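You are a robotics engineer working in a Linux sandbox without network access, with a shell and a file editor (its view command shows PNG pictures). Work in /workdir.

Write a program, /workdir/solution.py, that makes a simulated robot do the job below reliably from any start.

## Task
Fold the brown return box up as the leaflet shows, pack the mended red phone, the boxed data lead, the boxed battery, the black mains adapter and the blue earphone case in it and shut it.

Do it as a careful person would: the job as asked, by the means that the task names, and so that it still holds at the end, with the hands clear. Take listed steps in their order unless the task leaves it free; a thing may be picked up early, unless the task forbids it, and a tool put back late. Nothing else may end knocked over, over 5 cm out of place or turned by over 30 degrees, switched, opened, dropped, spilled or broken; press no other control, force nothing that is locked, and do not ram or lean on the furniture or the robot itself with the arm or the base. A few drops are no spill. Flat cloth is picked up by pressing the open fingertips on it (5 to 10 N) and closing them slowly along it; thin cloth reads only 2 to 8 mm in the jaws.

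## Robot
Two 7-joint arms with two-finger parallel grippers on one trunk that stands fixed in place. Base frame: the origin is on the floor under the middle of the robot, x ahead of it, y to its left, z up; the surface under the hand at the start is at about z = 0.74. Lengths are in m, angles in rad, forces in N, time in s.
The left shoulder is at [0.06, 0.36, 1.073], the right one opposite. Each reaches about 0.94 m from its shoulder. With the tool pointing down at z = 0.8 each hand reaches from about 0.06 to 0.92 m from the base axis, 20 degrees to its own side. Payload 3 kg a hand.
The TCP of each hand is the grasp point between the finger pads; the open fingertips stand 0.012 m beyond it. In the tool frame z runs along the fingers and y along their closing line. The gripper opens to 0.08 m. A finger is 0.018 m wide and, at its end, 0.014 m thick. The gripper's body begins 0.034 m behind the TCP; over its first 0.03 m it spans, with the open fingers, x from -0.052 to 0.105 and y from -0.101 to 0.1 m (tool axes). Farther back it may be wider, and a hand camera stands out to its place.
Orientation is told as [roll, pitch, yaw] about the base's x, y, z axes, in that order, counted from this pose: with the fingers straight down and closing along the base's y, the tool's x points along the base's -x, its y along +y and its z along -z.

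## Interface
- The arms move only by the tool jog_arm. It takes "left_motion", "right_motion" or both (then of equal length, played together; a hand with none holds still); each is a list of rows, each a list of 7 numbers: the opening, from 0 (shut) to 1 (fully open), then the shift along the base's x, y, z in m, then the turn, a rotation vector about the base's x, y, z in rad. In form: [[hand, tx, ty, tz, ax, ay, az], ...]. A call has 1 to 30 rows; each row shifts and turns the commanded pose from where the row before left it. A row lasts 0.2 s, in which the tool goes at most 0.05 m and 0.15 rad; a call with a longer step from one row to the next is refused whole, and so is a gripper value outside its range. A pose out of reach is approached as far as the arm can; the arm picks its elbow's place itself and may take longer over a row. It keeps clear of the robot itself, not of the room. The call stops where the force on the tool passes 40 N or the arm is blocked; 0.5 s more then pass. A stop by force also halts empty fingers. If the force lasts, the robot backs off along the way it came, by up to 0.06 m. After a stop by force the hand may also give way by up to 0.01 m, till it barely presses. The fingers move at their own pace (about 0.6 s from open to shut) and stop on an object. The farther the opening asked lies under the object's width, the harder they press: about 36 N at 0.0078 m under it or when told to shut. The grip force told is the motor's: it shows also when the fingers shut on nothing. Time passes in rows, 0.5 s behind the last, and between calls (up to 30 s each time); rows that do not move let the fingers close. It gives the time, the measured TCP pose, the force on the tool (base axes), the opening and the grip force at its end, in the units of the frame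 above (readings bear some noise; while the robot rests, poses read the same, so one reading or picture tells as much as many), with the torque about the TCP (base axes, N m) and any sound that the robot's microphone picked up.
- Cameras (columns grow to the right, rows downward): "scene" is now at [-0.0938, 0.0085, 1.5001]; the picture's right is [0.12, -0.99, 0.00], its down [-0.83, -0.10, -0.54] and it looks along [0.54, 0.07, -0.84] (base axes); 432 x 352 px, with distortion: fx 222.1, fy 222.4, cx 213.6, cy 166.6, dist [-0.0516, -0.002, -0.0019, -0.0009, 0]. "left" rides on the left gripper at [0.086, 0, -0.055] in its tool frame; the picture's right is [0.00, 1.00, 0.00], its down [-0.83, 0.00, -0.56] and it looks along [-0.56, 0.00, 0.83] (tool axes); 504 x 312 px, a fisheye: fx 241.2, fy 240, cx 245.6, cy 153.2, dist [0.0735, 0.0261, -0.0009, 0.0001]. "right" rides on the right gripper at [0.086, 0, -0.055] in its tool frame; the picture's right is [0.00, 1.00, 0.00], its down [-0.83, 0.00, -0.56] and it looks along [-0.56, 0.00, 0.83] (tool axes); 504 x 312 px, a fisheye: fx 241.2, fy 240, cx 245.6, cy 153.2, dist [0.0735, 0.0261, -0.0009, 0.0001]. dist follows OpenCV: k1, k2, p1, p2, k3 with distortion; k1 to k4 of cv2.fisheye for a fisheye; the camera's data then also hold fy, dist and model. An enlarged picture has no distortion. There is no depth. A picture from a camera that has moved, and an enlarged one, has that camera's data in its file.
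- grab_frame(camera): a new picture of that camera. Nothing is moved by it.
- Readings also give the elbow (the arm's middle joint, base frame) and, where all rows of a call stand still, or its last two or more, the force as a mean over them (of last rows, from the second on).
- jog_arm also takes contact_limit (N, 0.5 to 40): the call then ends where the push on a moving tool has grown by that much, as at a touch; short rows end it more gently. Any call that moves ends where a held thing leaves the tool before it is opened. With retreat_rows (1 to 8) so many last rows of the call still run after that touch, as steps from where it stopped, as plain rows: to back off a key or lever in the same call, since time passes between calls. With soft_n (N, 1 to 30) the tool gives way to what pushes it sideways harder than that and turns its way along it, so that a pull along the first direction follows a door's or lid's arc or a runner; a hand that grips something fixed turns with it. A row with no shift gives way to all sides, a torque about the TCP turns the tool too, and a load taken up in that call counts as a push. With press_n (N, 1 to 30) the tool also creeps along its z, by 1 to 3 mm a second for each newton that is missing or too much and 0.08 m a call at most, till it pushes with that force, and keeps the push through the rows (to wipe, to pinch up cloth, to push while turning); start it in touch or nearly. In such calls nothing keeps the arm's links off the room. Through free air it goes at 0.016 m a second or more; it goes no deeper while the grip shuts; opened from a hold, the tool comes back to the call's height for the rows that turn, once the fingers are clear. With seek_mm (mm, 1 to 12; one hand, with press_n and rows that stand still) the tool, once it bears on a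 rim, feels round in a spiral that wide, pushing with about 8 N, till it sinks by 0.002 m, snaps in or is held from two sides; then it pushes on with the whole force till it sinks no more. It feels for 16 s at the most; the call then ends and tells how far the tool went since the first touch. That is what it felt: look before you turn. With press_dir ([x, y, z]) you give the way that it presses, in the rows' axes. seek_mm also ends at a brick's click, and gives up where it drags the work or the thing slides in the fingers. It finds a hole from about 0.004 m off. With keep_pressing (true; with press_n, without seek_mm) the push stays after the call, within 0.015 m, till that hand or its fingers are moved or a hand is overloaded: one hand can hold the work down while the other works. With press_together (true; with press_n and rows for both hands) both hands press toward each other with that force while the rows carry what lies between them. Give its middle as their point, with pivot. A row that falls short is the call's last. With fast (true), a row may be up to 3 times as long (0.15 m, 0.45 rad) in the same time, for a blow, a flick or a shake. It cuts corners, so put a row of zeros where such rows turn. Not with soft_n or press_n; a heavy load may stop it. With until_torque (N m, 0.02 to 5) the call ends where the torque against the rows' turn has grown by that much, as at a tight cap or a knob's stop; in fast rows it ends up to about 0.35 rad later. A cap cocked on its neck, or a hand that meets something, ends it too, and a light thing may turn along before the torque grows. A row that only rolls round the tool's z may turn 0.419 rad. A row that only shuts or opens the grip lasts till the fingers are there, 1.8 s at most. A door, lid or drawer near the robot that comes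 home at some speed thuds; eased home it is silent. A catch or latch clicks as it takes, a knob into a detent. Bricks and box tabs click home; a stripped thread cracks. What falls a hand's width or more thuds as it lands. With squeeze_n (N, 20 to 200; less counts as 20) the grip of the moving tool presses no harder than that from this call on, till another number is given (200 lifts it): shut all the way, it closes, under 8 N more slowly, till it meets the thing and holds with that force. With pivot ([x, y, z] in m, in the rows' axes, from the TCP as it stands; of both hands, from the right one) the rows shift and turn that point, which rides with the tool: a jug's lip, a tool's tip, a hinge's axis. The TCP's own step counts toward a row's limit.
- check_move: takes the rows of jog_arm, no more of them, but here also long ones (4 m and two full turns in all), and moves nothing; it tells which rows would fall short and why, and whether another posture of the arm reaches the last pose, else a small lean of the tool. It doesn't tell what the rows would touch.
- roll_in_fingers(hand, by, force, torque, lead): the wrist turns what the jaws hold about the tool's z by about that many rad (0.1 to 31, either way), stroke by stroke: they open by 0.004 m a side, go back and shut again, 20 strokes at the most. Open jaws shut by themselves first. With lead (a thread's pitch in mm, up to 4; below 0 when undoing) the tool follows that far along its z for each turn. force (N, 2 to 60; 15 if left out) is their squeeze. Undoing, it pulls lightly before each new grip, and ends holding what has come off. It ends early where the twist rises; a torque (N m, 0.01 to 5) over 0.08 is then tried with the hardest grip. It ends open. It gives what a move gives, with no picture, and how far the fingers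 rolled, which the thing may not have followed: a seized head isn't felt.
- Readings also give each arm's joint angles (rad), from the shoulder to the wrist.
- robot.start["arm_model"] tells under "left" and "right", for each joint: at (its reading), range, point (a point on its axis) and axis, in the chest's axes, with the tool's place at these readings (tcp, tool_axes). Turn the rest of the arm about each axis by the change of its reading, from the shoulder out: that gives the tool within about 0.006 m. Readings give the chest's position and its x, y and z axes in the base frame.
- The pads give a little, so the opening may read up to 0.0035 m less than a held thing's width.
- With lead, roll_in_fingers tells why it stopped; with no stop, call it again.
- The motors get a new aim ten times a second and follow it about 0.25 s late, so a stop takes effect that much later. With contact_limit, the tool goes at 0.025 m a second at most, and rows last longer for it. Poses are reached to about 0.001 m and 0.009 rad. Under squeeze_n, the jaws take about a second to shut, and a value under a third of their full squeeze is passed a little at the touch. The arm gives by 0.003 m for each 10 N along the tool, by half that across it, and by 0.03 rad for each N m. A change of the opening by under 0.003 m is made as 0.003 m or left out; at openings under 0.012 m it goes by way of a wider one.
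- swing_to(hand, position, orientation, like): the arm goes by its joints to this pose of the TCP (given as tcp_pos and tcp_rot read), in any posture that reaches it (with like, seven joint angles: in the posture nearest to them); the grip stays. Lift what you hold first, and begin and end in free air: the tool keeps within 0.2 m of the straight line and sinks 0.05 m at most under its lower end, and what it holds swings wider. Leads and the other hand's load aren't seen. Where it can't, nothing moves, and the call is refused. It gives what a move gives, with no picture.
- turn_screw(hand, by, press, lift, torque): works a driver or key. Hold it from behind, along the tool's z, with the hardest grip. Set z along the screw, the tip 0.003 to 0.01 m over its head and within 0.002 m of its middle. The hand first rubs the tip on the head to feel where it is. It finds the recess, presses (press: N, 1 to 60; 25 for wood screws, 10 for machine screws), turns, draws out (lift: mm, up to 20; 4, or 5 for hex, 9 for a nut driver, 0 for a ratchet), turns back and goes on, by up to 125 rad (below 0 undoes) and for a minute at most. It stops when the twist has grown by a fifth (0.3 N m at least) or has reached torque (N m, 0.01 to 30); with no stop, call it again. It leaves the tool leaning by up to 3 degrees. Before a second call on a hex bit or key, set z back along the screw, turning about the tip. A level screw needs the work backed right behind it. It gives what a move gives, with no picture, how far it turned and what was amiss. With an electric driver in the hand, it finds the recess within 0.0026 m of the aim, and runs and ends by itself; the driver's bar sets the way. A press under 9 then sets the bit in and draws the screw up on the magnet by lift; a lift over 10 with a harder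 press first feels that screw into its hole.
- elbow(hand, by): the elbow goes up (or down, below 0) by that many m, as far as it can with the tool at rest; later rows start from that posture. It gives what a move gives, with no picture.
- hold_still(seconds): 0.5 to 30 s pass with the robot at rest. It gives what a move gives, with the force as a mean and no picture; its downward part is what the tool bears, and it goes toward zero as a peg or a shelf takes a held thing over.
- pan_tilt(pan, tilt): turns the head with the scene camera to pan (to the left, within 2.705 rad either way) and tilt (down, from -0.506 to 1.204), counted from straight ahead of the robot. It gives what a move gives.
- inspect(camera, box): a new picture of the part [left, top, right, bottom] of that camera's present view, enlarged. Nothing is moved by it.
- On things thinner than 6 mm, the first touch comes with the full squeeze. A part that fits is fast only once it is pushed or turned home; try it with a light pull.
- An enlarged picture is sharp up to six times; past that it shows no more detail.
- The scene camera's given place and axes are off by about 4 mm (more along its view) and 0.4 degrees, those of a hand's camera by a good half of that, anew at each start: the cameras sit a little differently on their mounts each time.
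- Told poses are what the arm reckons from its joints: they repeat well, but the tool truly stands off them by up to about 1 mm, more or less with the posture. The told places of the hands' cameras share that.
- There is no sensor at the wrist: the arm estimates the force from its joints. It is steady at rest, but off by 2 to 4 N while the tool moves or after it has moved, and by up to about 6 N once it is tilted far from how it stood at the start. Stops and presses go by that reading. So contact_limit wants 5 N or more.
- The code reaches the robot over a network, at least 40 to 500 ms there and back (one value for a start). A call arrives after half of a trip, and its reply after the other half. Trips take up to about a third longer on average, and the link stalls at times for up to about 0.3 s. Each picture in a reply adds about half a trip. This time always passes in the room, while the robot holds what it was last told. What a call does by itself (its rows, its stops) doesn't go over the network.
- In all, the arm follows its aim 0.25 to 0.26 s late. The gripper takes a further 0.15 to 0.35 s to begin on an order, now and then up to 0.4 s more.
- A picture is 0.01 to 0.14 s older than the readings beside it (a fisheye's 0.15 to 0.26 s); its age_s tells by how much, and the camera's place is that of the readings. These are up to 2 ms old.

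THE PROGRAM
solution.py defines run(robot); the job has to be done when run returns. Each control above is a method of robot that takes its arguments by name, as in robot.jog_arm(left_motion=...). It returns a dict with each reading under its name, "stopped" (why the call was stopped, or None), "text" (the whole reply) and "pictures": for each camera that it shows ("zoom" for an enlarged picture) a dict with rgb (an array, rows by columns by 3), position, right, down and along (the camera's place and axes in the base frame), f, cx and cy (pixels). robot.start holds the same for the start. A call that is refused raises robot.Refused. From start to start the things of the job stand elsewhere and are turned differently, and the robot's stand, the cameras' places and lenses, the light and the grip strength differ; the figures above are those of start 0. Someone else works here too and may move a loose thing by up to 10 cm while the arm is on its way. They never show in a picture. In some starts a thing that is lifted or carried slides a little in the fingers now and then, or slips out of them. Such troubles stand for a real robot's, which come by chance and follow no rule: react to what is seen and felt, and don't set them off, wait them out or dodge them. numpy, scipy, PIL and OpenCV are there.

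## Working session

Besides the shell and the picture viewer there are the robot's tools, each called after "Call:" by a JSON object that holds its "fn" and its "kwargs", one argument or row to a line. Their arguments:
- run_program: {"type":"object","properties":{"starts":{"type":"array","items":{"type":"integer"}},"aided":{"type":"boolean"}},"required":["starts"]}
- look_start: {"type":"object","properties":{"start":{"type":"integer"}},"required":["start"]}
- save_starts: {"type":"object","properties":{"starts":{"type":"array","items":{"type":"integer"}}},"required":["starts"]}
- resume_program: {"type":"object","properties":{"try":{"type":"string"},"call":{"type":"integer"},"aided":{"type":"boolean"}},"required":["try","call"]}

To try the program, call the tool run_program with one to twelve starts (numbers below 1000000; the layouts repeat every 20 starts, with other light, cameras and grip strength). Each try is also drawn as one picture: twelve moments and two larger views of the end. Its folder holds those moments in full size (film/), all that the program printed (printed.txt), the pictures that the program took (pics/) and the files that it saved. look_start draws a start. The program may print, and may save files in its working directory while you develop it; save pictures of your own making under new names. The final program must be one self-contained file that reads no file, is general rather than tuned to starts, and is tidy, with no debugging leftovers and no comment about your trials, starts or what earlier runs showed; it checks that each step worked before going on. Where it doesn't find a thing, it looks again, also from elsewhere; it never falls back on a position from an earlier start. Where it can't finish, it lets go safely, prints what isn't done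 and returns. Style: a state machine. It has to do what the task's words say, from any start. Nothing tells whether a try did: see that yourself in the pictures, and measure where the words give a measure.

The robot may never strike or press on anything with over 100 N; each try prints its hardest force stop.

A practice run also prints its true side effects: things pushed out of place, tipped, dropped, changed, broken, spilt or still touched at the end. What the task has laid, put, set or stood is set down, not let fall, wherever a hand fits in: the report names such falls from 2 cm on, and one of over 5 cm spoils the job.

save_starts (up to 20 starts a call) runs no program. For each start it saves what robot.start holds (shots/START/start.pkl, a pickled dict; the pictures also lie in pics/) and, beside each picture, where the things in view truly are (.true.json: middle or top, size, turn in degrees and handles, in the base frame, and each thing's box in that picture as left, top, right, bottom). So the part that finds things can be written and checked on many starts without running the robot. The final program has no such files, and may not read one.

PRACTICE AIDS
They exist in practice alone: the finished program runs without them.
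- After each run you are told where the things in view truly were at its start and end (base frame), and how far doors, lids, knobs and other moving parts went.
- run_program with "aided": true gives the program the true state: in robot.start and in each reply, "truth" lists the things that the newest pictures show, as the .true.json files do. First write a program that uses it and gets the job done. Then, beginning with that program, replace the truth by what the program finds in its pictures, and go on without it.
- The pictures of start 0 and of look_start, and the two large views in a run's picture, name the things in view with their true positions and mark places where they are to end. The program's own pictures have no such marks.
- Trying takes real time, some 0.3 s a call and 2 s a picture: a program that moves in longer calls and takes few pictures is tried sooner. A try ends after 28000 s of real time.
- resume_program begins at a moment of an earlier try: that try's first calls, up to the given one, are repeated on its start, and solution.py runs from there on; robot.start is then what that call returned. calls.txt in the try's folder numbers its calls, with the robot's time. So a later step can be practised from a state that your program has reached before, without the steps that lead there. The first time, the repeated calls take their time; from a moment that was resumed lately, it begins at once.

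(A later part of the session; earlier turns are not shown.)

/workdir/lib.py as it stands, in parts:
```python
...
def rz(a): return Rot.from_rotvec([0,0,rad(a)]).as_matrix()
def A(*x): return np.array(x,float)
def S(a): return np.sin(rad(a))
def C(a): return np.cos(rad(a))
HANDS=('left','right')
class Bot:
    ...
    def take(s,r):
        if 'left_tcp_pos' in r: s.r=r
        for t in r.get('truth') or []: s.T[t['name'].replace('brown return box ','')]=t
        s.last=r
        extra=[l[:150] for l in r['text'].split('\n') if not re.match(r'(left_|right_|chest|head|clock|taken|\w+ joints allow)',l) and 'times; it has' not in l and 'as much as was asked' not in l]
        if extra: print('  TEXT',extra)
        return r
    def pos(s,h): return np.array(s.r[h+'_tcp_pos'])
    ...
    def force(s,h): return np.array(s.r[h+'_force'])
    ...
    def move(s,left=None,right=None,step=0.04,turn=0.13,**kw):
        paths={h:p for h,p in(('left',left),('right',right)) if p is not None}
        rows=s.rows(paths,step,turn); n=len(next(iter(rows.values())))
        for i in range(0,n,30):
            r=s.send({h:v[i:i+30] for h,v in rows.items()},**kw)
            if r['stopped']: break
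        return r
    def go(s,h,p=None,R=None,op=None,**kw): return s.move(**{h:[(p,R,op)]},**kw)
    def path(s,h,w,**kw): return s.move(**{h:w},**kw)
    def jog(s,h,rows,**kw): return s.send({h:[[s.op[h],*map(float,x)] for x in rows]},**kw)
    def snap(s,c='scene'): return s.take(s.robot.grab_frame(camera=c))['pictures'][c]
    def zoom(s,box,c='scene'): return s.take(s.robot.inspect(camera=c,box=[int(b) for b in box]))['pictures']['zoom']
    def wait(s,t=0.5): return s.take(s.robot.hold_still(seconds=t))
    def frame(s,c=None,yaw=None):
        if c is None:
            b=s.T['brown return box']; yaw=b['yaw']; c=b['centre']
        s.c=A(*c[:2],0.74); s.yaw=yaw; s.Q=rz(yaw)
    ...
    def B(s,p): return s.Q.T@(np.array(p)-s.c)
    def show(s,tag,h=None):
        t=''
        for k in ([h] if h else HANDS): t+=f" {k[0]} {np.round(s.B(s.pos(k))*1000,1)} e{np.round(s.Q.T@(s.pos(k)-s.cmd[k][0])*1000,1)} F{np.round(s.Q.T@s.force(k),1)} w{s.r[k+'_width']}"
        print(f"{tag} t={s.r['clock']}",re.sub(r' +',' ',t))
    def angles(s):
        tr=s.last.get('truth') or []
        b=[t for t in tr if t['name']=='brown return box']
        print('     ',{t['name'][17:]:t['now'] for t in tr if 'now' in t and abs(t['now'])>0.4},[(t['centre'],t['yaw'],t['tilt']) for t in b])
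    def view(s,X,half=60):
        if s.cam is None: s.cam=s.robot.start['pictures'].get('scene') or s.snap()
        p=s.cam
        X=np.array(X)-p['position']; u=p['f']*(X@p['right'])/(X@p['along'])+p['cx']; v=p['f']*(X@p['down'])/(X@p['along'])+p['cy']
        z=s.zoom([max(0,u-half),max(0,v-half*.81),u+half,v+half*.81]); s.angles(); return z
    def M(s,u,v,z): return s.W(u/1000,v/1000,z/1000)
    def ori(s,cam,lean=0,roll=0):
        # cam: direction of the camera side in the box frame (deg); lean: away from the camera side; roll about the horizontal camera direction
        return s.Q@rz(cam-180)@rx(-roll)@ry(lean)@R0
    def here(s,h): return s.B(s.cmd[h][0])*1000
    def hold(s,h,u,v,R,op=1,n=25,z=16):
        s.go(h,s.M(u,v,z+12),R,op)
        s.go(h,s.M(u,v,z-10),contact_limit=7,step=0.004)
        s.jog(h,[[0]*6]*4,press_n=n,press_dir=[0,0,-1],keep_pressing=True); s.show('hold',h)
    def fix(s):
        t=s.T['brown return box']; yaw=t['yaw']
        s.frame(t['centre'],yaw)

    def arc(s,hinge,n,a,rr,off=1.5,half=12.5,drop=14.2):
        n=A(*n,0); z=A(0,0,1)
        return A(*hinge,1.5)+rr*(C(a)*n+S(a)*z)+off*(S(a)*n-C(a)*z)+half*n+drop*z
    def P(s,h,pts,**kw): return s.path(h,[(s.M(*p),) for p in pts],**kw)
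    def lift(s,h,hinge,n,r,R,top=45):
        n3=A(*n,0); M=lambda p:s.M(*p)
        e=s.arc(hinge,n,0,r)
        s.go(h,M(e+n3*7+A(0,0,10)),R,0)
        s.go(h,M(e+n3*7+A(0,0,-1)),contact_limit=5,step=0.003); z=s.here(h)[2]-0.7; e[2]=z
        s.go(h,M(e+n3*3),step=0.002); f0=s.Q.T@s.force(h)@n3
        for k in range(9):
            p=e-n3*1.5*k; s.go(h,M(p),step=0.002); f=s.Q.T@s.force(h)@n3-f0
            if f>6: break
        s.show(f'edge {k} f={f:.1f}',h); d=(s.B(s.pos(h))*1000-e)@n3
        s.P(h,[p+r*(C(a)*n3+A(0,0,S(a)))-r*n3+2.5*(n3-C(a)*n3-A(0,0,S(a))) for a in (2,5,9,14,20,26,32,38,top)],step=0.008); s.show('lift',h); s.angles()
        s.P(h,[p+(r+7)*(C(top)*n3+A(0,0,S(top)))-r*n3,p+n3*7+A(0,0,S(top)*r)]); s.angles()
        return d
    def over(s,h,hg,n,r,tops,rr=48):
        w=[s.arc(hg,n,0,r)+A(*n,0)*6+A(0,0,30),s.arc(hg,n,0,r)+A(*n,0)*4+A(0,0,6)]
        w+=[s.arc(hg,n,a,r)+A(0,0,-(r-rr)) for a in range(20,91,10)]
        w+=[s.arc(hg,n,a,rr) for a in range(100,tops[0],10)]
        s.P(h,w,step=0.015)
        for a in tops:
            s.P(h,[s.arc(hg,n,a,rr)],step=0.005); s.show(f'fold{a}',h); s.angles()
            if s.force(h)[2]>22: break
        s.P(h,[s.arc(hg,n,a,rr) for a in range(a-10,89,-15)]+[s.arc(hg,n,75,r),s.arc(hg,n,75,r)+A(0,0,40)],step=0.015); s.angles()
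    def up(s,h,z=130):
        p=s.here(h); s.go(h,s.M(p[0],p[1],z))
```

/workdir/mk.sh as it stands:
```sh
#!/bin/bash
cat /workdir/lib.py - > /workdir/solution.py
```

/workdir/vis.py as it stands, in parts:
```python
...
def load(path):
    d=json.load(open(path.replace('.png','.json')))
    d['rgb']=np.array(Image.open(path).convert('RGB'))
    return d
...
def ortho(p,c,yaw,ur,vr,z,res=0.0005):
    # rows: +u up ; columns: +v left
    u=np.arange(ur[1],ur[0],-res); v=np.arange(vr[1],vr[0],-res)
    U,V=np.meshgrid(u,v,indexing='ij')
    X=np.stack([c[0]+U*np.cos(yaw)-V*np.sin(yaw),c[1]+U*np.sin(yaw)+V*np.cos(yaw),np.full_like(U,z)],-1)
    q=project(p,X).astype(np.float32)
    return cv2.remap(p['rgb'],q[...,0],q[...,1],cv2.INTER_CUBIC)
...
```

```bash
cd /workdir && cat > kin.py <<'E'
import numpy as np, pickle
from scipy.spatial.transform import Rotation as Rot
AM=pickle.load(open('/workdir/shots/0/start.pkl','rb'))['arm_model']
CH=np.array([0,0,1.0729])
def fk(h,q):
    m=AM[h]; R=np.eye(3); t=np.zeros(3); P=[];Ax=[]
    for p,a,d in zip(m['point'],m['axis'],np.array(q)-m['at']):
        p=np.array(p);a=np.array(a)/np.linalg.norm(a); P.append(R@p+t+CH); Ax.append(R@a)
        Q=Rot.from_rotvec(a*d).as_matrix(); t=R@(p-Q@p)+t; R=R@Q
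    return R@m['tcp']+t+CH, R@np.array(m['tool_axes']).T, np.array(P), np.array(Ax)
def ik(h,p,R,q,it=60,pref=None):
    q=np.array(q,float); lo,hi=np.array(AM[h]['range']).T
    for i in range(it):
        x,Q,P,Ax=fk(h,q); e=np.r_[p-x,Rot.from_matrix(R@Q.T).as_rotvec()*0.3]
        J=np.r_[np.cross(Ax,x-P).T,Ax.T*0.3]; Ji=J.T@np.linalg.inv(J@J.T+1e-4*np.eye(6))
        d=Ji@e
        if pref is not None and i<it-15: d+=(np.eye(7)-Ji@J)@(pref-q)*0.2
        d*=min(1,0.3/np.abs(d).max()) if np.abs(d).max()>0 else 1
        q=np.clip(q+d,lo,hi)
    return q,np.linalg.norm(e)
E
./mk.sh <<'E'
def rowto(b,h,p,R):
    p0,Q=b.cmd[h]; return [0.0,*map(float,p-p0),*map(float,Rot.from_matrix(R@Q.T).as_rotvec())]
def run(robot):
    b=Bot(robot); b.frame((0.45,0.22),0); b.c[2]+=0.09; M=b.M
    b.move(left=[(A(0.5,0.5,1.0),b.ori(90),0)],right=[(A(0.45,-0.2,1.0),b.ori(-90),0)])
    for name,RL in (('L vert',b.ori(90)),('L lean10',b.ori(90,-10))):
        b.path('left',[(M(0,70,100),RL),(M(0,70,15),)])
        print(name,b.r['left_joint angles'],b.r['left_elbow'])
        for nr,RR in (('R vert',b.ori(-90)),('R lean10',b.ori(-90,-10))):
            out=[]
            for ang in (180,210,240,270,300,330):
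                n=A(C(ang),S(ang),0); p0=M(0,70,40)+n*0.33; p1=M(0,70,40)+n*0.05
                rows=[rowto(b,'right',M(0,70,40)+A(0,-0.35,0),RR),[0.0,*map(float,p0-(M(0,70,40)+A(0,-0.35,0))),0,0,0]]+[[0.0,*map(float,-n*0.01),0,0,0]]*28
                t=robot.check_move(right_motion=rows)['text']; m=re.search(r'row (\d+)',t)
                out.append((ang,330-10*(int(m.group(1))-2) if m else None,'arm' if 'other arm' in t else t[:80]))
            print('  ',nr,out)
    print(t)
E
```

```text
(no output)
```

Call:
{"fn": "run_program", "kwargs": {
  "starts": [0],
  "aided": true
}}

```text
start 0: the program ran to its end; ended at 11 s after 27 calls; force stops 0; side effects: none; picture: runs/012_start0/film.png
truly, at the start (base frame, m): brown return box middle [0.434, 0.16, 0.741], turned 3.0 degrees; mended red phone middle [0.329, -0.192, 0.752], turned -90.0 degrees; brown return box inside top [0.434, 0.162, 0.743], turned 3.0 degrees; boxed data lead middle [0.404, -0.174, 0.752], turned -90.0 degrees; boxed battery middle [0.478, -0.212, 0.752], turned -90.0 degrees; black mains adapter middle [0.549, -0.168, 0.754], turned -90.0 degrees; blue earphone case middle [0.599, -0.23, 0.753], turned -90.0 degrees; box leaflet middle [0.789, 0.08, 0.873], turned -89.0 degrees; grey goods tray middle [0.461, -0.192, 0.744], turned -90.0 degrees; white charging lead middle [0.567, -0.31, 0.742]; brown return box right side middle [0.576, 0.167, 0.741], turned to 0.0 degrees (shut 90.0, open 0.0); black charging lead middle [0.567, -0.434, 0.742]; brown return box right front ear middle [0.581, 0.049, 0.741], turned to -0.0 degrees (shut 90.0, open 0.0); small flat plug middle [0.666, -0.284, 0.744], turned -90.0 degrees; wide plug middle [0.667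, -0.336, 0.744], turned -90.0 degrees; brown return box right back ear middle [0.57, 0.284, 0.741], turned to 0.0 degrees (shut 90.0, open 0.0)
truly, at the end (base frame, m): brown return box middle [0.434, 0.16, 0.741], turned 3.0 degrees; mended red phone middle [0.329, -0.192, 0.752], turned -90.0 degrees; brown return box inside top [0.434, 0.162, 0.743], turned 3.0 degrees; boxed data lead middle [0.404, -0.174, 0.752], turned -90.0 degrees; boxed battery middle [0.478, -0.212, 0.752], turned -90.0 degrees; black mains adapter middle [0.549, -0.168, 0.754], turned -90.0 degrees; blue earphone case middle [0.599, -0.23, 0.753], turned -90.0 degrees; brown return box back wall middle [0.428, 0.282, 0.741], turned to -0.0 degrees (shut 90.0, open 0.0); brown return box lid middle [0.423, 0.399, 0.741], turned to 0.0 degrees (shut 90.0, open 0.0); brown return box right back ear middle [0.57, 0.284, 0.741], turned to 0.0 degrees (shut 90.0, open 0.0); brown return box right lid wing middle [0.554, 0.409, 0.741], turned to 0.0 degrees (shut 90.0, open 0.0); brown return box left back ear middle [0.287, 0.271, 0.741], turned to 0.0 degrees (shut 90.0, open 0.0); brown return box right side middle [0.576, 0.167, 0.741], turned to 0.0 degrees (shut 90.0, open 0.0); brown return box left lid wing middle [0.292, 0.397, 0.741], turned to 0.0 degrees (shut 90.0, open 0.0); brown return box left side middle [0.292, 0.153, 0.741], turned to 0.0 degrees (shut 90.0, open 0.0); brown return box lid flap middle [0.418, 0.511, 0.741], turned to -0.0 degrees (shut 90.0, open 0.0)
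truly, parts that move: brown return box right side turns from 90 (shut) to 0 (open) degrees: 0 at the start, 0 to 0 on the way, 0 at the end; brown return box right front ear turns from 90 (shut) to 0 (open) degrees: -0 at the start, -0 to -0 on the way, -0 at the end; brown return box right back ear turns from 90 (shut) to 0 (open) degrees: 0 at the start, 0 to 0 on the way, 0 at the end; brown return box lid flap turns from 90 (shut) to 0 (open) degrees: -0 at the start, -0 to -0 on the way, -0 at the end; brown return box right lid wing turns from 90 (shut) to 0 (open) degrees: 0 at the start, 0 to 0 on the way, 0 at the end; brown return box lid turns from 90 (shut) to 0 (open) degrees: 0 at the start, 0 to 0 on the way, 0 at the end; brown return box inner wall turns from 90 (shut) to 0 (open) degrees: -0 at the start, -0 to -0 on the way, -0 at the end; brown return box wall top turns from 90 (shut) to 0 (open) degrees: -0 at the start, -0 to -0 on the way, -0 at the end
L vert [0.079, 0.054, 0.096, 2.738, -0.014, 0.347, -1.384] [0.1581, 0.344, 1.3842]
   R vert [(180, 330, 'arm'), (210, 220, 'arm'), (240, 180, 'arm'), (270, 90, 'arm'), (300, 110, 'arm'), (330, 330, 'right hand would fall short: row 2, 3, 4, 5, 6, 7, 19, 25, 26, 27, 28, 29, 30 (r')]
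   R lean10 [(180, 330, 'arm'), (210, 200, 'arm'), (240, 140, 'arm'), (270, 70, 'arm'), (300, 80, 'arm'), (330, 330, 'right hand would fall short: row 2, 25, 28, 29, 30 (row 2: the arm is stretched;')]
L lean10 [0.12, 0.054, 0.065, 2.73, 0.494, 0.363, -1.85] [0.1579, 0.3431, 1.3841]
   R vert [(180, 330, 'arm'), (210, 170, 'arm'), (240, 170, 'arm'), (270, 130, 'arm'), (300, 120, 'arm'), (330, 330, 'right hand would fall short: row 2, 3, 4, 5, 6, 7, 18, 21, 22, 23, 24, 25, 26, 2')]
   R lean10 [(180, 330, 'arm'), (210, 160, 'arm'), (240, 140, 'arm'), (270, 100, 'arm'), (300, 90, 'arm'), (330, 330, 'right hand would fall short: row 2, 21, 26, 27, 28, 29, 30 (row 2: the arm is st')]
right hand would fall short: row 2, 21, 26, 27, 28, 29, 30 (row 2: the arm is stretched; short by 0.005 m and 0.0 rad; no clear posture reaches the last pose from here; it does with the tool turned by [0.367, 0.367, 0.07] rad about the base axes)
```

```bash
cd /workdir && python3 - <<'E'
s=open('lib.py').read()
i=s.index('    def fix(s):')
s=s[:i]+'''    def fix(s):
        t=s.T['brown return box']; yaw=t['yaw']
        tr={x['name'][17:]:x for x in s.last.get('truth') or []}
        for k in ('lid flap','lid','back wall'):
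            if 'pivot' in tr.get(k,{}) and 'brown return box'[17:] in tr:
                d=np.array(tr[k]['pivot'][:2])-t['centre'][:2]; yaw=np.degrees(np.arctan2(-d[0],d[1])); break
        s.frame(t['centre'],yaw); print('frame',s.c,round(yaw,2))
    def arc(s,hinge,n,a,rr,half=12.5,off=1.5,drop=12.3):
        n=A(*n,0); z=A(0,0,1)
        return A(*hinge,1.5)+rr*(C(a)*n+S(a)*z)+off*(S(a)*n-C(a)*z)+half*n+drop*z
    def P(s,h,pts,**kw): return s.path(h,[(s.M(*p),) for p in pts],**kw)
    def lift(s,h,hinge,n,r,R,half=12.5,top=45,fmax=6):
        n3=A(*n,0); M=lambda p:s.M(*p)
        e=s.arc(hinge,n,0,r,half)
        s.go(h,M(e+n3*7+A(0,0,10)),R,0)
        s.go(h,M(e+n3*7+A(0,0,-3)),contact_limit=5,step=0.003); z=s.here(h)[2]-0.7; e[2]=z
        s.go(h,M(e+n3*3),step=0.002); f0=s.Q.T@s.force(h)@n3
        for k in range(9):
            p=e-n3*1.5*k; s.go(h,M(p),step=0.002); f=s.Q.T@s.force(h)@n3-f0
            if f>fmax: break
        s.show(f'edge {k} f={f:.1f}',h); d=(s.B(s.pos(h))*1000-e)@n3
        s.P(h,[p+r*(C(a)*n3+A(0,0,S(a)))-r*n3+2.5*(n3-C(a)*n3-A(0,0,S(a))) for a in (2,5,9,14,20,26,32,38,top)],step=0.008); s.show('lift',h); s.angles()
        s.P(h,[p+(r+7)*(C(top)*n3+A(0,0,S(top)))-r*n3,p+n3*7+A(0,0,S(top)*r)]); s.angles()
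        return d
    def over(s,h,hg,n,r,tops,rr=48,half=12.5,fmax=22):
        w=[s.arc(hg,n,0,r,half)+A(*n,0)*6+A(0,0,30),s.arc(hg,n,0,r,half)+A(*n,0)*4+A(0,0,6)]
        w+=[s.arc(hg,n,a,r,half)+A(0,0,-(r-rr)) for a in range(20,91,10)]
        w+=[s.arc(hg,n,a,rr,half) for a in range(100,tops[0],10)]
        s.P(h,w,step=0.015)
        for a in tops:
            s.P(h,[s.arc(hg,n,a,rr,half)],step=0.005); s.show(f'fold{a}',h); s.angles()
            if s.force(h)[2]>fmax: break
        s.P(h,[s.arc(hg,n,a,rr,half) for a in range(a-10,89,-15)]+[s.arc(hg,n,75,r,half),s.arc(hg,n,75,r,half)+A(0,0,40)],step=0.015); s.angles()
    def up(s,h,z=130):
        p=s.here(h); s.go(h,s.M(p[0],p[1],z))
    def q(s): print('   q',[s.r[h+'_joint angles'] for h in HANDS])
    def park(s,*hs):
        for h in hs: s.up(h,140)
        s.move(**{h:[(A(0.42,0.55 if h=='left' else -0.25,1.0),rz(-s.yaw)@s.ori(135 if h=='left' else -135))] for h in hs})
    def look(s,v=0,half=70):
        s.view(s.M(0,v,0),half); s.fix()
'''
open('lib.py','w').write(s)
E
./mk.sh <<'E'
def run(robot):
    b=Bot(robot); b.frame((0.434,0.16),2.7); M=b.M
    RL=b.ori(90); RR=b.ori(-90)
    b.move(left=[(M(80,150,200),RL,0),(M(80,70,50),)],right=[(M(-100,-200,200),RR,0),(M(-190,-70,100),)])
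    b.hold('left',80,70,RL,0); b.q()
    b.view(M(0,50,0),90)
    n=(-1,0)
    d=b.lift('right',(-111.5,-70),n,61.5,RR); print('d',d); b.q()
    b.over('right',(-111.5-d,-70),n,61.5,(150,160,165,170)); b.q()
    b.park('left')
    b.path('right',[(M(-113,0,100),RR,0.5),(M(-113,0,50),)]); b.go('right',op=0,squeeze_n=20); b.wait(1); b.show('grip','right'); b.angles()
    b.go('right',A(0.415-0.1115,0.20,0.79),rz(-2.7)@RR,step=0.01,turn=0.03); b.show('slid','right'); b.q()
    b.go('right',op=0.5); b.park('right'); b.look(100,90)
    print('CALL A')
    RL=b.ori(180); RR=b.ori(0)
    b.move(left=[(M(190,150,150),RL,0),(M(190,70,60),)],right=[(M(-50,-150,150),RR,0),(M(-50,-75,90),)])
    b.hold('right',-50,-75,RR,0); b.q()
    n=(1,0)
    d=b.lift('left',(111.5,70),n,61.5,RL,half=9); print('d',d); b.q()
    b.over('left',(111.5+d,70),n,61.5,(150,160,165,170),half=9); b.q()
    b.park('left','right'); b.look(100,90)
E
```

```text
(no output)
```

Call:
{"fn": "run_program", "kwargs": {
  "starts": [0],
  "aided": true
}}

```text
start 0: the program ran to its end; ended at 95 s after 58 calls; force stops 2, the hardest at 40 N; side effects: none; picture: runs/013_start0/film.png
truly, at the start (base frame, m): brown return box middle [0.434, 0.16, 0.741], turned 3.0 degrees; mended red phone middle [0.329, -0.192, 0.752], turned -90.0 degrees; brown return box inside top [0.434, 0.162, 0.743], turned 3.0 degrees; boxed data lead middle [0.404, -0.174, 0.752], turned -90.0 degrees; boxed battery middle [0.478, -0.212, 0.752], turned -90.0 degrees; black mains adapter middle [0.549, -0.168, 0.754], turned -90.0 degrees; blue earphone case middle [0.599, -0.23, 0.753], turned -90.0 degrees; box leaflet middle [0.789, 0.08, 0.873], turned -89.0 degrees; grey goods tray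 middle [0.461, -0.192, 0.744], turned -90.0 degrees; white charging lead middle [0.567, -0.31, 0.742]; brown return box right side middle [0.576, 0.167, 0.741], turned to 0.0 degrees (shut 90.0, open 0.0); black charging lead middle [0.567, -0.434, 0.742]; brown return box right front ear middle [0.581, 0.049, 0.741], turned to -0.0 degrees (shut 90.0, open 0.0); small flat plug middle [0.666, -0.284, 0.744], turned -90.0 degrees; wide plug middle [0.667, -0.336, 0.744], turned -90.0 degrees; brown return box right back ear middle [0.57, 0.284, 0.741], turned to 0.0 degrees (shut 90.0, open 0.0)
truly, at the end (base frame, m): brown return box middle [0.446, 0.165, 0.742], turned 4.0 degrees; mended red phone middle [0.329, -0.192, 0.752], turned -90.0 degrees; brown return box inside top [0.446, 0.166, 0.743], turned 4.0 degrees; boxed data lead middle [0.404, -0.174, 0.752], turned -90.0 degrees; boxed battery middle [0.478, -0.212, 0.752], turned -90.0 degrees; black mains adapter middle [0.549, -0.168, 0.754], turned -90.0 degrees; blue earphone case middle [0.599, -0.23, 0.753], turned -90.0 degrees; grey goods tray middle [0.461, -0.192, 0.744], turned -90.0 degrees; brown return box lid flap middle [0.42, 0.515, 0.741], turned to -0.0 degrees (shut 90.0, open 0.0); white charging lead middle [0.567, -0.31, 0.742]; brown return box lid middle [0.429, 0.403, 0.741], turned to 0.0 degrees (shut 90.0, open 0.0); brown return box right lid wing middle [0.559, 0.417, 0.742], turned to 0.0 degrees (shut 90.0, open 0.0); brown return box left lid wing middle [0.298, 0.397, 0.742], turned to 0.0 degrees (shut 90.0, open 0.0); brown return box inner wall middle [0.46, -0.024, 0.742], turned to 0.0 degrees (shut 90.0, open 0.0); black charging lead middle [0.567, -0.434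, 0.742]; small flat plug middle [0.666, -0.284, 0.744], turned -90.0 degrees
truly, parts that move: brown return box right side turns from 90 (shut) to 0 (open) degrees: 0 at the start, 0 to 1 on the way, 1 at the end; brown return box right front ear turns from 90 (shut) to 0 (open) degrees: -0 at the start, -0 to 0.1 on the way, 0.1 at the end; brown return box right back ear turns from 90 (shut) to 0 (open) degrees: 0 at the start, 0 to 0 on the way, 0 at the end; brown return box back wall turns from 90 (shut) to 0 (open) degrees: -0 at the start, -0 to -0 on the way, -0 at the end; brown return box left front ear turns from 90 (shut) to 0 (open) degrees: -0 at the start, -0 to -0 on the way, 0 at the end; brown return box left side turns from 90 (shut) to 0 (open) degrees: 0 at the start, 0 to 0.4 on the way, 0.4 at the end; brown return box right lid wing turns from 90 (shut) to 0 (open) degrees: 0 at the start, 0 to 0 on the way, 0 at the end; brown return box lid turns from 90 (shut) to 0 (open) degrees: 0 at the start, 0 to 0 on the way, 0 at the end
at 40 N']
      {} [([0.446, 0.164, 0.742], 4.0, 0)]
frame [0.446 0.164 0.74 ] 3.87
CALL A
  TEXT ['stops so far: 2, the hardest at 40 N']
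  TEXT ['stops so far: 2, the hardest at 40 N']
  TEXT ['stops so far: 2, the hardest at 40 N']
  TEXT ['stops so far: 2, the hardest at 40 N']
hold t=65.2  r [-50. -74.9 14.7] e[0. 0. 0.] F[-8.9 -9.3 25.6] w0.0
   q [[0.112, 0.546, 0.082, 2.086, -0.082, 0.51, 0.318], [0.812, 0.616, 0.093, 2.131, -0.131, 0.4, -2.203]]
  TEXT ['stops so far: 2, the hardest at 40 N']
  TEXT ['stops so far: 2, the hardest at 40 N']
  TEXT ['stops so far: 2, the hardest at 40 N']
  TEXT ['stops so far: 2, the hardest at 40 N']
  TEXT ['stops so far: 2, the hardest at 40 N']
  TEXT ['stops so far: 2, the hardest at 40 N']
  TEXT ['stops so far: 2, the hardest at 40 N']
edge 3 f=6.9 t=73.4  l [180. 69.7 12.2] e[ 2.5 -0.3 0.8] F[9.4 1.9 0.1] w0.0
  TEXT ['stops so far: 2, the hardest at 40 N']
lift t=75.9  l [160.2 69.4 53.4] e[-0.1 -0.6 0.3] F[0.5 0.3 0. ] w0.0
      {'right side': 1.0} [([0.446, 0.164, 0.741], 4.0, 0)]
  TEXT ['stops so far: 2, the hardest at 40 N']
      {'right side': 1.0} [([0.446, 0.164, 0.741], 4.0, 0)]
d -1.9815117855629865
   q [[0.115, 0.546, 0.077, 2.103, -0.08, 0.496, 0.318], [0.812, 0.616, 0.093, 2.129, -0.133, 0.398, -2.204]]
  TEXT ['stops so far: 2, the hardest at 40 N']
  TEXT ['stops so far: 2, the hardest at 40 N']
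fold150 t=81.9  l [78. 69.1 39.4] e[ 0.3 -0.9 0.3] F[-0.9 -0.4 0.6] w0.0
      {'right side': 1.0} [([0.446, 0.165, 0.741], 4.0, 0)]
  TEXT ['stops so far: 2, the hardest at 40 N']
fold160 t=83.0  l [74.4 69.4 31.7] e[ 0.4 -0.6 0.1] F[-0.1 -0.3 1.9] w0.0
      {'right side': 1.0} [([0.446, 0.165, 0.741], 4.0, 0)]
  TEXT ['stops so far: 2, the hardest at 40 N']
fold165 t=83.8  l [73.2 69. 28.4] e[ 0.7 -1. 0.7] F[ 0.5 -0.1 2.2] w0.0
      {'right side': 1.0} [([0.446, 0.165, 0.741], 4.0, 0)]
  TEXT ['stops so far: 2, the hardest at 40 N']
fold170 t=84.8  l [71.8 69.5 23.5] e[ 0.3 -0.5 -0.1] F[ 0. -1.1 0.5] w0.0
      {'right side': 1.0} [([0.446, 0.165, 0.741], 4.0, 0)]
  TEXT ['stops so far: 2, the hardest at 40 N']
      {'right side': 1.0} [([0.446, 0.165, 0.741], 4.0, 0)]
   q [[0.126, 0.314, 0.094, 2.297, -0.052, 0.531, 0.326], [0.812, 0.618, 0.093, 2.129, -0.133, 0.398, -2.203]]
  TEXT ['stops so far: 2, the hardest at 40 N']
  TEXT ['stops so far: 2, the hardest at 40 N']
  TEXT ['stops so far: 2, the hardest at 40 N']
      {} [([0.446, 0.165, 0.742], 4.0, 0)]
frame [0.446 0.165 0.74 ] 4.24
```

```bash
cd /workdir && grep -v "stops so far: ., the hardest at 40 N'\]$" runs/013_start0/printed.txt | head -40; grep -n "TEXT" runs/013_start0/printed.txt | head -5
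```

```text
hold t=8.6  l [79.8 68.9 15.1] e[0. 0. 0.] F[-7.3 3.1 24.2] w0.0
   q [[0.171, 0.469, 0.075, 2.452, -0.162, 0.223, -1.122], [0.766, 0.258, 0.372, 2.466, -0.213, 0.443, -0.295]]
      {} [([0.434, 0.16, 0.741], 3.0, 0)]
  TEXT ['stops so far: 1, the hardest at 40 N', 'stopped in row 2 (right hand): the force on the tool passed its limit at 40 N (the readings are from after the stop); the commanded pose is now the me']
  TEXT ['stops so far: 2, the hardest at 40 N', 'stopped in row 2 (right hand): the force on the tool passed its limit at 40 N (the readings are from after the stop); the commanded pose is now the me']
edge 8 f=3.6 t=21.6  r [-174.4 -69.1 12.1] e[-0.9 0.9 0.4] F[-5. -1.8 2. ] w0.0
lift t=24.1  r [-156.3 -69.2 53.2] e[-0.1 0.8 -0.2] F[-0.5 0. -1.7] w0.0
      {} [([0.446, 0.164, 0.741], 4.0, 0)]
      {} [([0.446, 0.164, 0.742], 4.0, 0)]
d -11.053213386718738
   q [[0.169, 0.468, 0.077, 2.452, -0.162, 0.227, -1.122], [0.796, 0.394, 0.304, 2.424, -0.335, 0.356, -0.22]]
fold150 t=30.1  r [-72.4 -69.4 39. ] e[-0.3 0.6 -0.1] F[-1.3 0.9 -1. ] w0.0
      {} [([0.446, 0.164, 0.741], 4.0, 0)]
fold160 t=31.2  r [-68.6 -69.3 31.4] e[-0.3 0.7 -0.2] F[-1.7 1. -1.1] w0.0
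      {} [([0.446, 0.164, 0.741], 4.0, 0)]
fold165 t=32.0  r [-67.2 -69.2 27. ] e[-0.3 0.8 -0.7] F[-1.4 -0.1 -0.9] w0.0
      {} [([0.446, 0.164, 0.741], 4.0, 0)]
fold170 t=32.9  r [-66.1 -70. 23.4] e[-0.1 0. -0.2] F[-1. 0.4 -1.7] w0.0
      {} [([0.446, 0.164, 0.741], 4.0, 0)]
      {} [([0.446, 0.164, 0.741], 4.0, 0)]
   q [[0.169, 0.468, 0.077, 2.452, -0.162, 0.227, -1.122], [0.644, 0.291, 0.398, 2.368, -0.225, 0.515, -0.391]]
grip t=45.7  r [-113.4 0.5 49. ] e[-0.4 0.5 -1. ] F[-1.2 -0.4 -1. ] w0.0
      {} [([0.446, 0.164, 0.742], 4.0, 0)]
slid t=47.4  r [-128.6 47.4 49.1] e[-0.1 1.3 -0.9] F[-1.3 0.1 -0.4] w0.0
   q [[-0.302, -0.332, -0.185, 2.618, -0.073, 0.853, -1.213], [0.85, 0.661, 0.309, 1.95, -0.342, 0.586, -0.183]]
      {} [([0.446, 0.164, 0.742], 4.0, 0)]
frame [0.446 0.164 0.74 ] 3.87
CALL A
hold t=65.2  r [-50. -74.9 14.7] e[0. 0. 0.] F[-8.9 -9.3 25.6] w0.0
   q [[0.112, 0.546, 0.082, 2.086, -0.082, 0.51, 0.318], [0.812, 0.616, 0.093, 2.131, -0.131, 0.4, -2.203]]
edge 3 f=6.9 t=73.4  l [180. 69.7 12.2] e[ 2.5 -0.3 0.8] F[9.4 1.9 0.1] w0.0
lift t=75.9  l [160.2 69.4 53.4] e[-0.1 -0.6 0.3] F[0.5 0.3 0. ] w0.0
      {'right side': 1.0} [([0.446, 0.164, 0.741], 4.0, 0)]
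      {'right side': 1.0} [([0.446, 0.164, 0.741], 4.0, 0)]
d -1.9815117855629865
   q [[0.115, 0.546, 0.077, 2.103, -0.08, 0.496, 0.318], [0.812, 0.616, 0.093, 2.129, -0.133, 0.398, -2.204]]
fold150 t=81.9  l [78. 69.1 39.4] e[ 0.3 -0.9 0.3] F[-0.9 -0.4 0.6] w0.0
      {'right side': 1.0} [([0.446, 0.165, 0.741], 4.0, 0)]
fold160 t=83.0  l [74.4 69.4 31.7] e[ 0.4 -0.6 0.1] F[-0.1 -0.3 1.9] w0.0
      {'right side': 1.0} [([0.446, 0.165, 0.741], 4.0, 0)]
4:  TEXT ['stops so far: 1, the hardest at 40 N', 'stopped in row 2 (right hand): the force on the tool passed its limit at 40 N (the readings are from after the stop); the commanded pose is now the me']
5:  TEXT ['stops so far: 2, the hardest at 40 N', 'stopped in row 2 (right hand): the force on the tool passed its limit at 40 N (the readings are from after the stop); the commanded pose is now the me']
6:  TEXT ['stops so far: 2, the hardest at 40 N']
7:  TEXT ['stops so far: 2, the hardest at 40 N']
8:  TEXT ['stops so far: 2, the hardest at 40 N']
```

View /workdir/runs/013_start0/film.png

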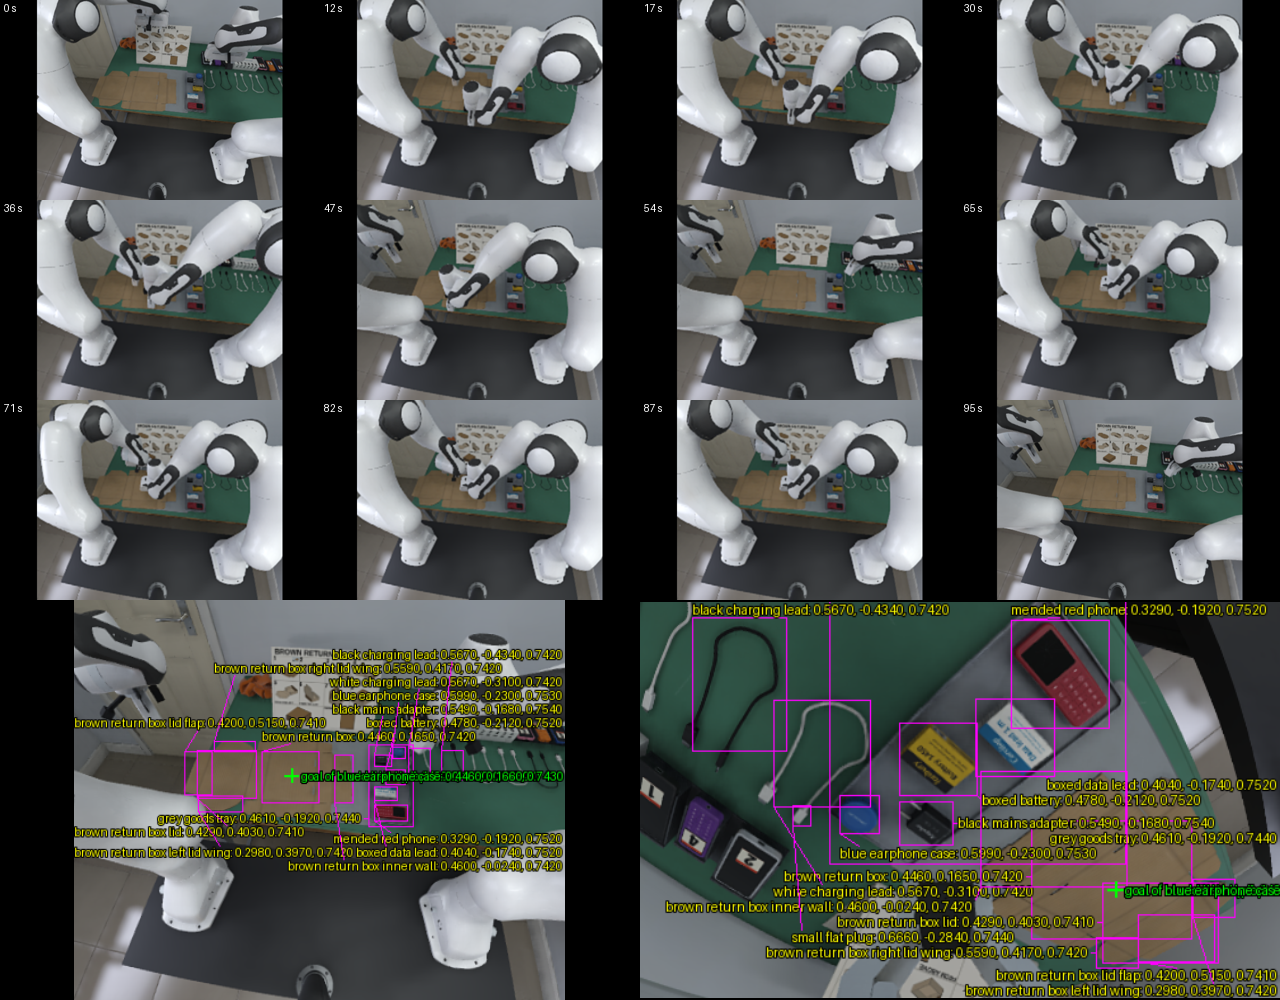

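```bash
cd /workdir && head -20 runs/013_start0/calls.txt; python3 - <<'E'
from vis import *
import glob
for f in sorted(glob.glob('runs/013_start0/pics/*zoom.png')): print(f)
p=load(sorted(glob.glob('runs/013_start0/pics/*zoom.png'))[1])
o=ortho(p,(0.434,0.16),0,(-0.24,-0.1),(-0.25,0.25),0.74,0.0005)
for u in range(-240,-100,10):
    y=int((-100-u)/0.5); cv2.line(o,(0,y),(20,y),(255,255,0),1); cv2.putText(o,str(434+u),(22,y+4),0,0.35,(255,255,0))
Image.fromarray(o).save('v/o.png')
E
```

```text
1 4.4 s jog_arm
2 5.4 s jog_arm
3 7.1 s jog_arm
4 8.6 s jog_arm
5 8.7 s inspect
6 9.8 s jog_arm
7 11.7 s jog_arm
8 13.0 s jog_arm
9 14.2 s jog_arm
10 15.4 s jog_arm
11 16.5 s jog_arm
12 17.4 s jog_arm
13 18.2 s jog_arm
14 19.1 s jog_arm
15 19.9 s jog_arm
16 20.8 s jog_arm
17 21.6 s jog_arm
18 24.1 s jog_arm
19 25.1 s jog_arm
20 29.0 s jog_arm
runs/013_start0/pics/006_zoom.png
runs/013_start0/pics/044_zoom.png
runs/013_start0/pics/074_zoom.png
```

View /workdir/v/o.png

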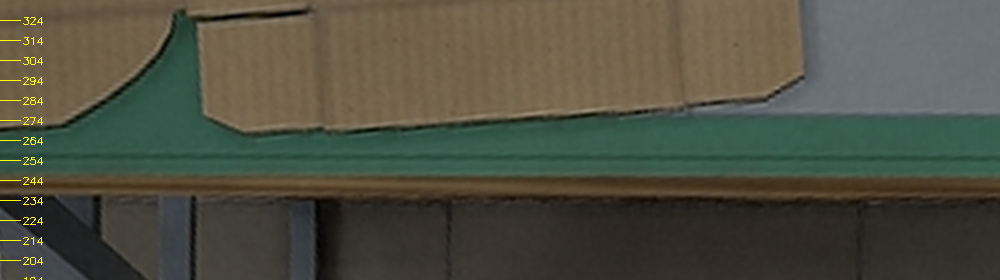

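```bash
cd /workdir && python3 - <<'E'
import json,glob
print(sorted({[t for t in json.load(open(f))['things'] if t['name']=='grey goods tray'][0]['foot_top_z'][0] for f in glob.glob('shots/*/pics/000_scene.true.json') if 'grey goods tray' in open(f).read()}))
s=open('lib.py').read()
s=s.replace("(left_|right_|chest|head|clock|taken|","(left_|right_|chest|head|clock|taken|stops so|")
open('lib.py','w').write(s)
E
./mk.sh <<'E'
def run(robot):
    b=Bot(robot); b.frame((0.434,0.16),2.7); M=b.M
    RL=b.ori(90); RR=b.ori(-90)
    b.move(left=[(M(140,260,200),RL,0),(M(140,260,40),)],right=[(M(0,-100,200),RR,0),(M(0,70,60),)])
    b.hold('right',20,70,RR,0)
    h='left'
    b.go(h,M(130,260,22)); b.go(h,M(130,260,8),contact_limit=5,step=0.003); b.show('card',h); b.wait(); b.show('card',h)
    b.P(h,[(130,260,22),(181,260,22)]); b.go(h,M(181,260,5),contact_limit=5,step=0.003); b.show('table',h); b.wait(); b.show('table',h)
    b.snap('left')
    for R,z0,half,name in ((RL,12.3,12.5,'y'),(b.ori(180),12.3,9,'x'),(b.ori(180,10),13.4,9,'x10')):
      for dz in (-0.5,0.5,1.0,1.5,2.0) if name=='y' else (-0.5,):
        e=161+half
        b.path(h,[(M(e+8,260,25),),(None,R),(M(e+8,260,z0+dz),)],step=0.01); b.go(h,M(e+3,260,z0+dz),step=0.002); f0=b.force(h)
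        for k in range(7):
            b.go(h,M(e-1.5*k,260,z0+dz),step=0.002); f=b.force(h)-f0
            if f[0]>6: break
        b.show(f'{name} dz={dz} k={k}',h)
        b.go(h,M(e-1.5*k-0.5,260,z0+dz+6),step=0.002); b.show('   up',h); print('     ',b.last['truth'] and [t['now'] for t in b.last['truth'] if 'right lid wing' in t['name']])
        b.go(h,M(e+8,260,z0+dz+6))
E
```

```text
[0.74]
```

Call:
{"fn": "run_program", "kwargs": {
  "starts": [0],
  "aided": true
}}

```text
start 0: the program ran to its end; ended at 76 s after 61 calls; force stops 0; side effects: return box is still touched; picture: runs/014_start0/film.png
truly, at the start (base frame, m): brown return box middle [0.434, 0.16, 0.741], turned 3.0 degrees; mended red phone middle [0.329, -0.192, 0.752], turned -90.0 degrees; brown return box inside top [0.434, 0.162, 0.743], turned 3.0 degrees; boxed data lead middle [0.404, -0.174, 0.752], turned -90.0 degrees; boxed battery middle [0.478, -0.212, 0.752], turned -90.0 degrees; black mains adapter middle [0.549, -0.168, 0.754], turned -90.0 degrees; blue earphone case middle [0.599, -0.23, 0.753], turned -90.0 degrees; box leaflet middle [0.789, 0.08, 0.873], turned -89.0 degrees; grey goods tray middle [0.461, -0.192, 0.744], turned -90.0 degrees; white charging lead middle [0.567, -0.31, 0.742]; brown return box right side middle [0.576, 0.167, 0.741], turned to 0.0 degrees (shut 90.0, open 0.0); black charging lead middle [0.567, -0.434, 0.742]; brown return box right front ear middle [0.581, 0.049, 0.741], turned to -0.0 degrees (shut 90.0, open 0.0); small flat plug middle [0.666, -0.284, 0.744], turned -90.0 degrees; wide plug middle [0.667, -0.336, 0.744], turned -90.0 degrees; brown return box right back ear middle [0.57, 0.284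, 0.741], turned to 0.0 degrees (shut 90.0, open 0.0)
truly, at the end (base frame, m): brown return box middle [0.436, 0.164, 0.741], turned 3.0 degrees; mended red phone middle [0.329, -0.192, 0.752], turned -90.0 degrees; brown return box inside top [0.436, 0.165, 0.743], turned 3.0 degrees; boxed data lead middle [0.404, -0.174, 0.752], turned -90.0 degrees; boxed battery middle [0.478, -0.212, 0.752], turned -90.0 degrees; brown return box right lid wing middle [0.553, 0.414, 0.742], turned to 0.6 degrees (shut 90.0, open 0.0); brown return box back wall middle [0.429, 0.286, 0.741], turned to 0.0 degrees (shut 90.0, open 0.0); brown return box right back ear middle [0.571, 0.289, 0.741], turned to 0.0 degrees (shut 90.0, open 0.0); brown return box right side middle [0.578, 0.172, 0.741], turned to 0.0 degrees (shut 90.0, open 0.0); brown return box left back ear middle [0.287, 0.273, 0.741], turned to 0.0 degrees (shut 90.0, open 0.0); brown return box lid middle [0.422, 0.402, 0.742], turned to -0.0 degrees (shut 90.0, open 0.0); brown return box left side middle [0.294, 0.155, 0.742], turned to 0.0 degrees (shut 90.0, open 0.0); brown return box front wall middle [0.443, 0.041, 0.742], turned to -0.0 degrees (shut 90.0, open 0.0); brown return box lid flap middle [0.416, 0.515, 0.742], turned to 0.1 degrees (shut 90.0, open 0.0); brown return box right front ear middle [0.584, 0.054, 0.742], turned to -0.0 degrees (shut 90.0, open 0.0); brown return box wall top middle [0.445, 0.008, 0.742], turned to -0.0 degrees (shut 90.0, open 0.0)
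truly, parts that move: brown return box right side turns from 90 (shut) to 0 (open) degrees: 0 at the start, 0 to 0 on the way, 0 at the end; brown return box right front ear turns from 90 (shut) to 0 (open) degrees: -0 at the start, -0 to -0 on the way, -0 at the end; brown return box right back ear turns from 90 (shut) to 0 (open) degrees: 0 at the start, 0 to 0 on the way, 0 at the end; brown return box right lid wing turns from 90 (shut) to 0 (open) degrees: 0 at the start, 0 to 5.4 on the way, 0.6 at the end; brown return box back wall turns from 90 (shut) to 0 (open) degrees: -0 at the start, -0 to 1.7 on the way, 0 at the end; brown return box lid turns from 90 (shut) to 0 (open) degrees: 0 at the start, 0 to 0.2 on the way, -0 at the end; brown return box left back ear turns from 90 (shut) to 0 (open) degrees: 0 at the start, 0 to 0 on the way, 0 at the end; brown return box left side turns from 90 (shut) to 0 (open) degrees: 0 at the start, 0 to 0 on the way, 0 at the end
hold t=8.7  r [19.9 69. 14.7] e[0. 0. 0.] F[ -8.5 -10.9 24.8] w0.0
card t=11.3  l [129.3 259.7 15.1] e[-0.7 -0.3 0. ] F[0.4 0.3 1.9] w0.0
card t=12.5  l [129.4 259.8 15.2] e[-0.6 -0.2 0.1] F[1.1 0.9 2.1] w0.0
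table t=15.5  l [179.9 259.6 12.1] e[-1.1 -0.4 0. ] F[0.7 1.4 1.8] w0.0
table t=16.7  l [179.9 259.6 12.1] e[-1.1 -0.4 0. ] F[1.2 1.4 1.9] w0.0
y dz=-0.5 k=2 t=22.7  l [173. 259.7 12.7] e[ 2.5 -0.3 0.9] F[7.7 2.7 0.1] w0.0
   up t=24.1  l [172.4 260. 18.2] e[ 2.4 -0. 0.4] F[ 9.1 2.4 -1.6] w0.0
      [5.1]
y dz=0.5 k=2 t=30.6  l [172.7 259.6 13.6] e[ 2.2 -0.4 0.8] F[ 8.5 -0.3 1. ] w0.0
   up t=32.1  l [171.7 259.9 18.8] e[ 1.7 -0.1 -0. ] F[ 8.7 -0. 1.1] w0.0
      [5.4]
y dz=1.0 k=2 t=38.8  l [172.5 259.6 14.1] e[ 2. -0.4 0.8] F[8. 1.3 0.2] w0.0
   up t=40.2  l [171.8 259.7 19.9] e[ 1.8 -0.3 0.6] F[ 9.4 1.5 -0.5] w0.0
      [5.3]
y dz=1.5 k=2 t=46.5  l [172.3 259.3 14.3] e[ 1.8 -0.7 0.5] F[ 8.2 -0.5 0.2] w0.0
   up t=48.0  l [171.6 259.6 20.6] e[ 1.6 -0.4 0.8] F[ 9.1 0.7 -1.2] w0.0
      [5.4]
y dz=2.0 k=3 t=55.1  l [171.6 258.8 15.2] e[ 2.6 -1.2 0.9] F[10.6 1.4 0.7] w0.0
   up t=56.6  l [170.8 258.7 21.3] e[ 2.3 -1.3 1. ] F[ 7.9 0.9 -1.3] w0.0
      [5.4]
x dz=-0.5 k=3 t=66.2  l [167.4 258.2 12.4] e[ 1.9 -1.8 0.6] F[10.1 -1.7 0.3] w0.0
   up t=67.6  l [166.9 258.5 18. ] e[ 1.9 -1.5 0.2] F[ 8.7 -0.5 -0.3] w0.0
      [2.0]
x10 dz=-0.5 k=1 t=73.5  l [169.2 257.7 13.5] e[ 0.7 -2.3 0.6] F[8.3 0.6 0.4] w0.0
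   up t=74.9  l [166.8 257.8 18.7] e[-1.2 -2.2 -0.2] F[-0.2 -0.6 -0.4] w0.0
      [0.6]
```

```bash
cd /workdir && python3 - <<'E'
s=open('lib.py').read()
old=s[s.index("        s.go(h,M(e+n3*7+A(0,0,10)),R,0)"):s.index("        s.go(h,M(e+n3*3),step=0.002)")]
s=s.replace(old,"""        e[2]=12.2+0.7
        s.go(h,M(e+n3*7+A(0,0,12)),R,0); s.go(h,M(e+n3*7),step=0.006)
""")
s=s.replace("""keep_pressing=True); s.show('hold',h)""","""keep_pressing=True); s.show('hold',h)
        f=s.force(h); d=f/6700; d[2]=0
        s.jog(h,[[*d/2,0,0,0]]*2+[[0]*6]*2,press_n=n,press_dir=[0,0,-1],keep_pressing=True); s.show('hold',h)""")
open('lib.py','w').write(s)
E
./mk.sh <<'E'
def run(robot):
    b=Bot(robot); b.frame((0.434,0.16),2.7); M=b.M
    RL=b.ori(90); RR=b.ori(-90)
    b.move(left=[(M(80,150,200),RL,0),(M(80,70,50),)],right=[(M(-100,-200,200),RR,0),(M(-190,-70,100),)])
    b.hold('left',80,70,RL,0)
    b.view(M(0,50,0),90)
    n=(-1,0)
    d=b.lift('right',(-111.5,-70),n,61.5,RR); print('d',d)
    b.over('right',(-111.5-d,-70),n,61.5,(160,170))
    b.park('left')
    b.path('right',[(M(-113,0,100),RR,0.5),(M(-113,0,50),)]); b.go('right',op=0,squeeze_n=20); b.wait(1); b.show('grip','right'); b.angles()
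    b.go('right',A(0.405-0.1115,0.20,0.79),rz(-2.7)@RR,step=0.01,turn=0.03); b.show('slid','right')
    b.go('right',op=0.5); b.park('right'); b.look(100,90)
    RL=b.ori(90); RR=b.ori(0)
    b.move(left=[(M(150,150,150),RL,0),(M(190,70,60),)],right=[(M(-50,-150,150),RR,0),(M(-50,-80,90),)])
    b.hold('right',-50,-80,RR,0); b.q()
    n=(1,0)
    d=b.lift('left',(111.5,75),n,61.5,RL); print('d',d); b.q()
    b.over('left',(111.5+d,75),n,61.5,(160,170)); b.q()
    b.park('left','right'); b.look(100,90)
E
```

```text
(no output)
```

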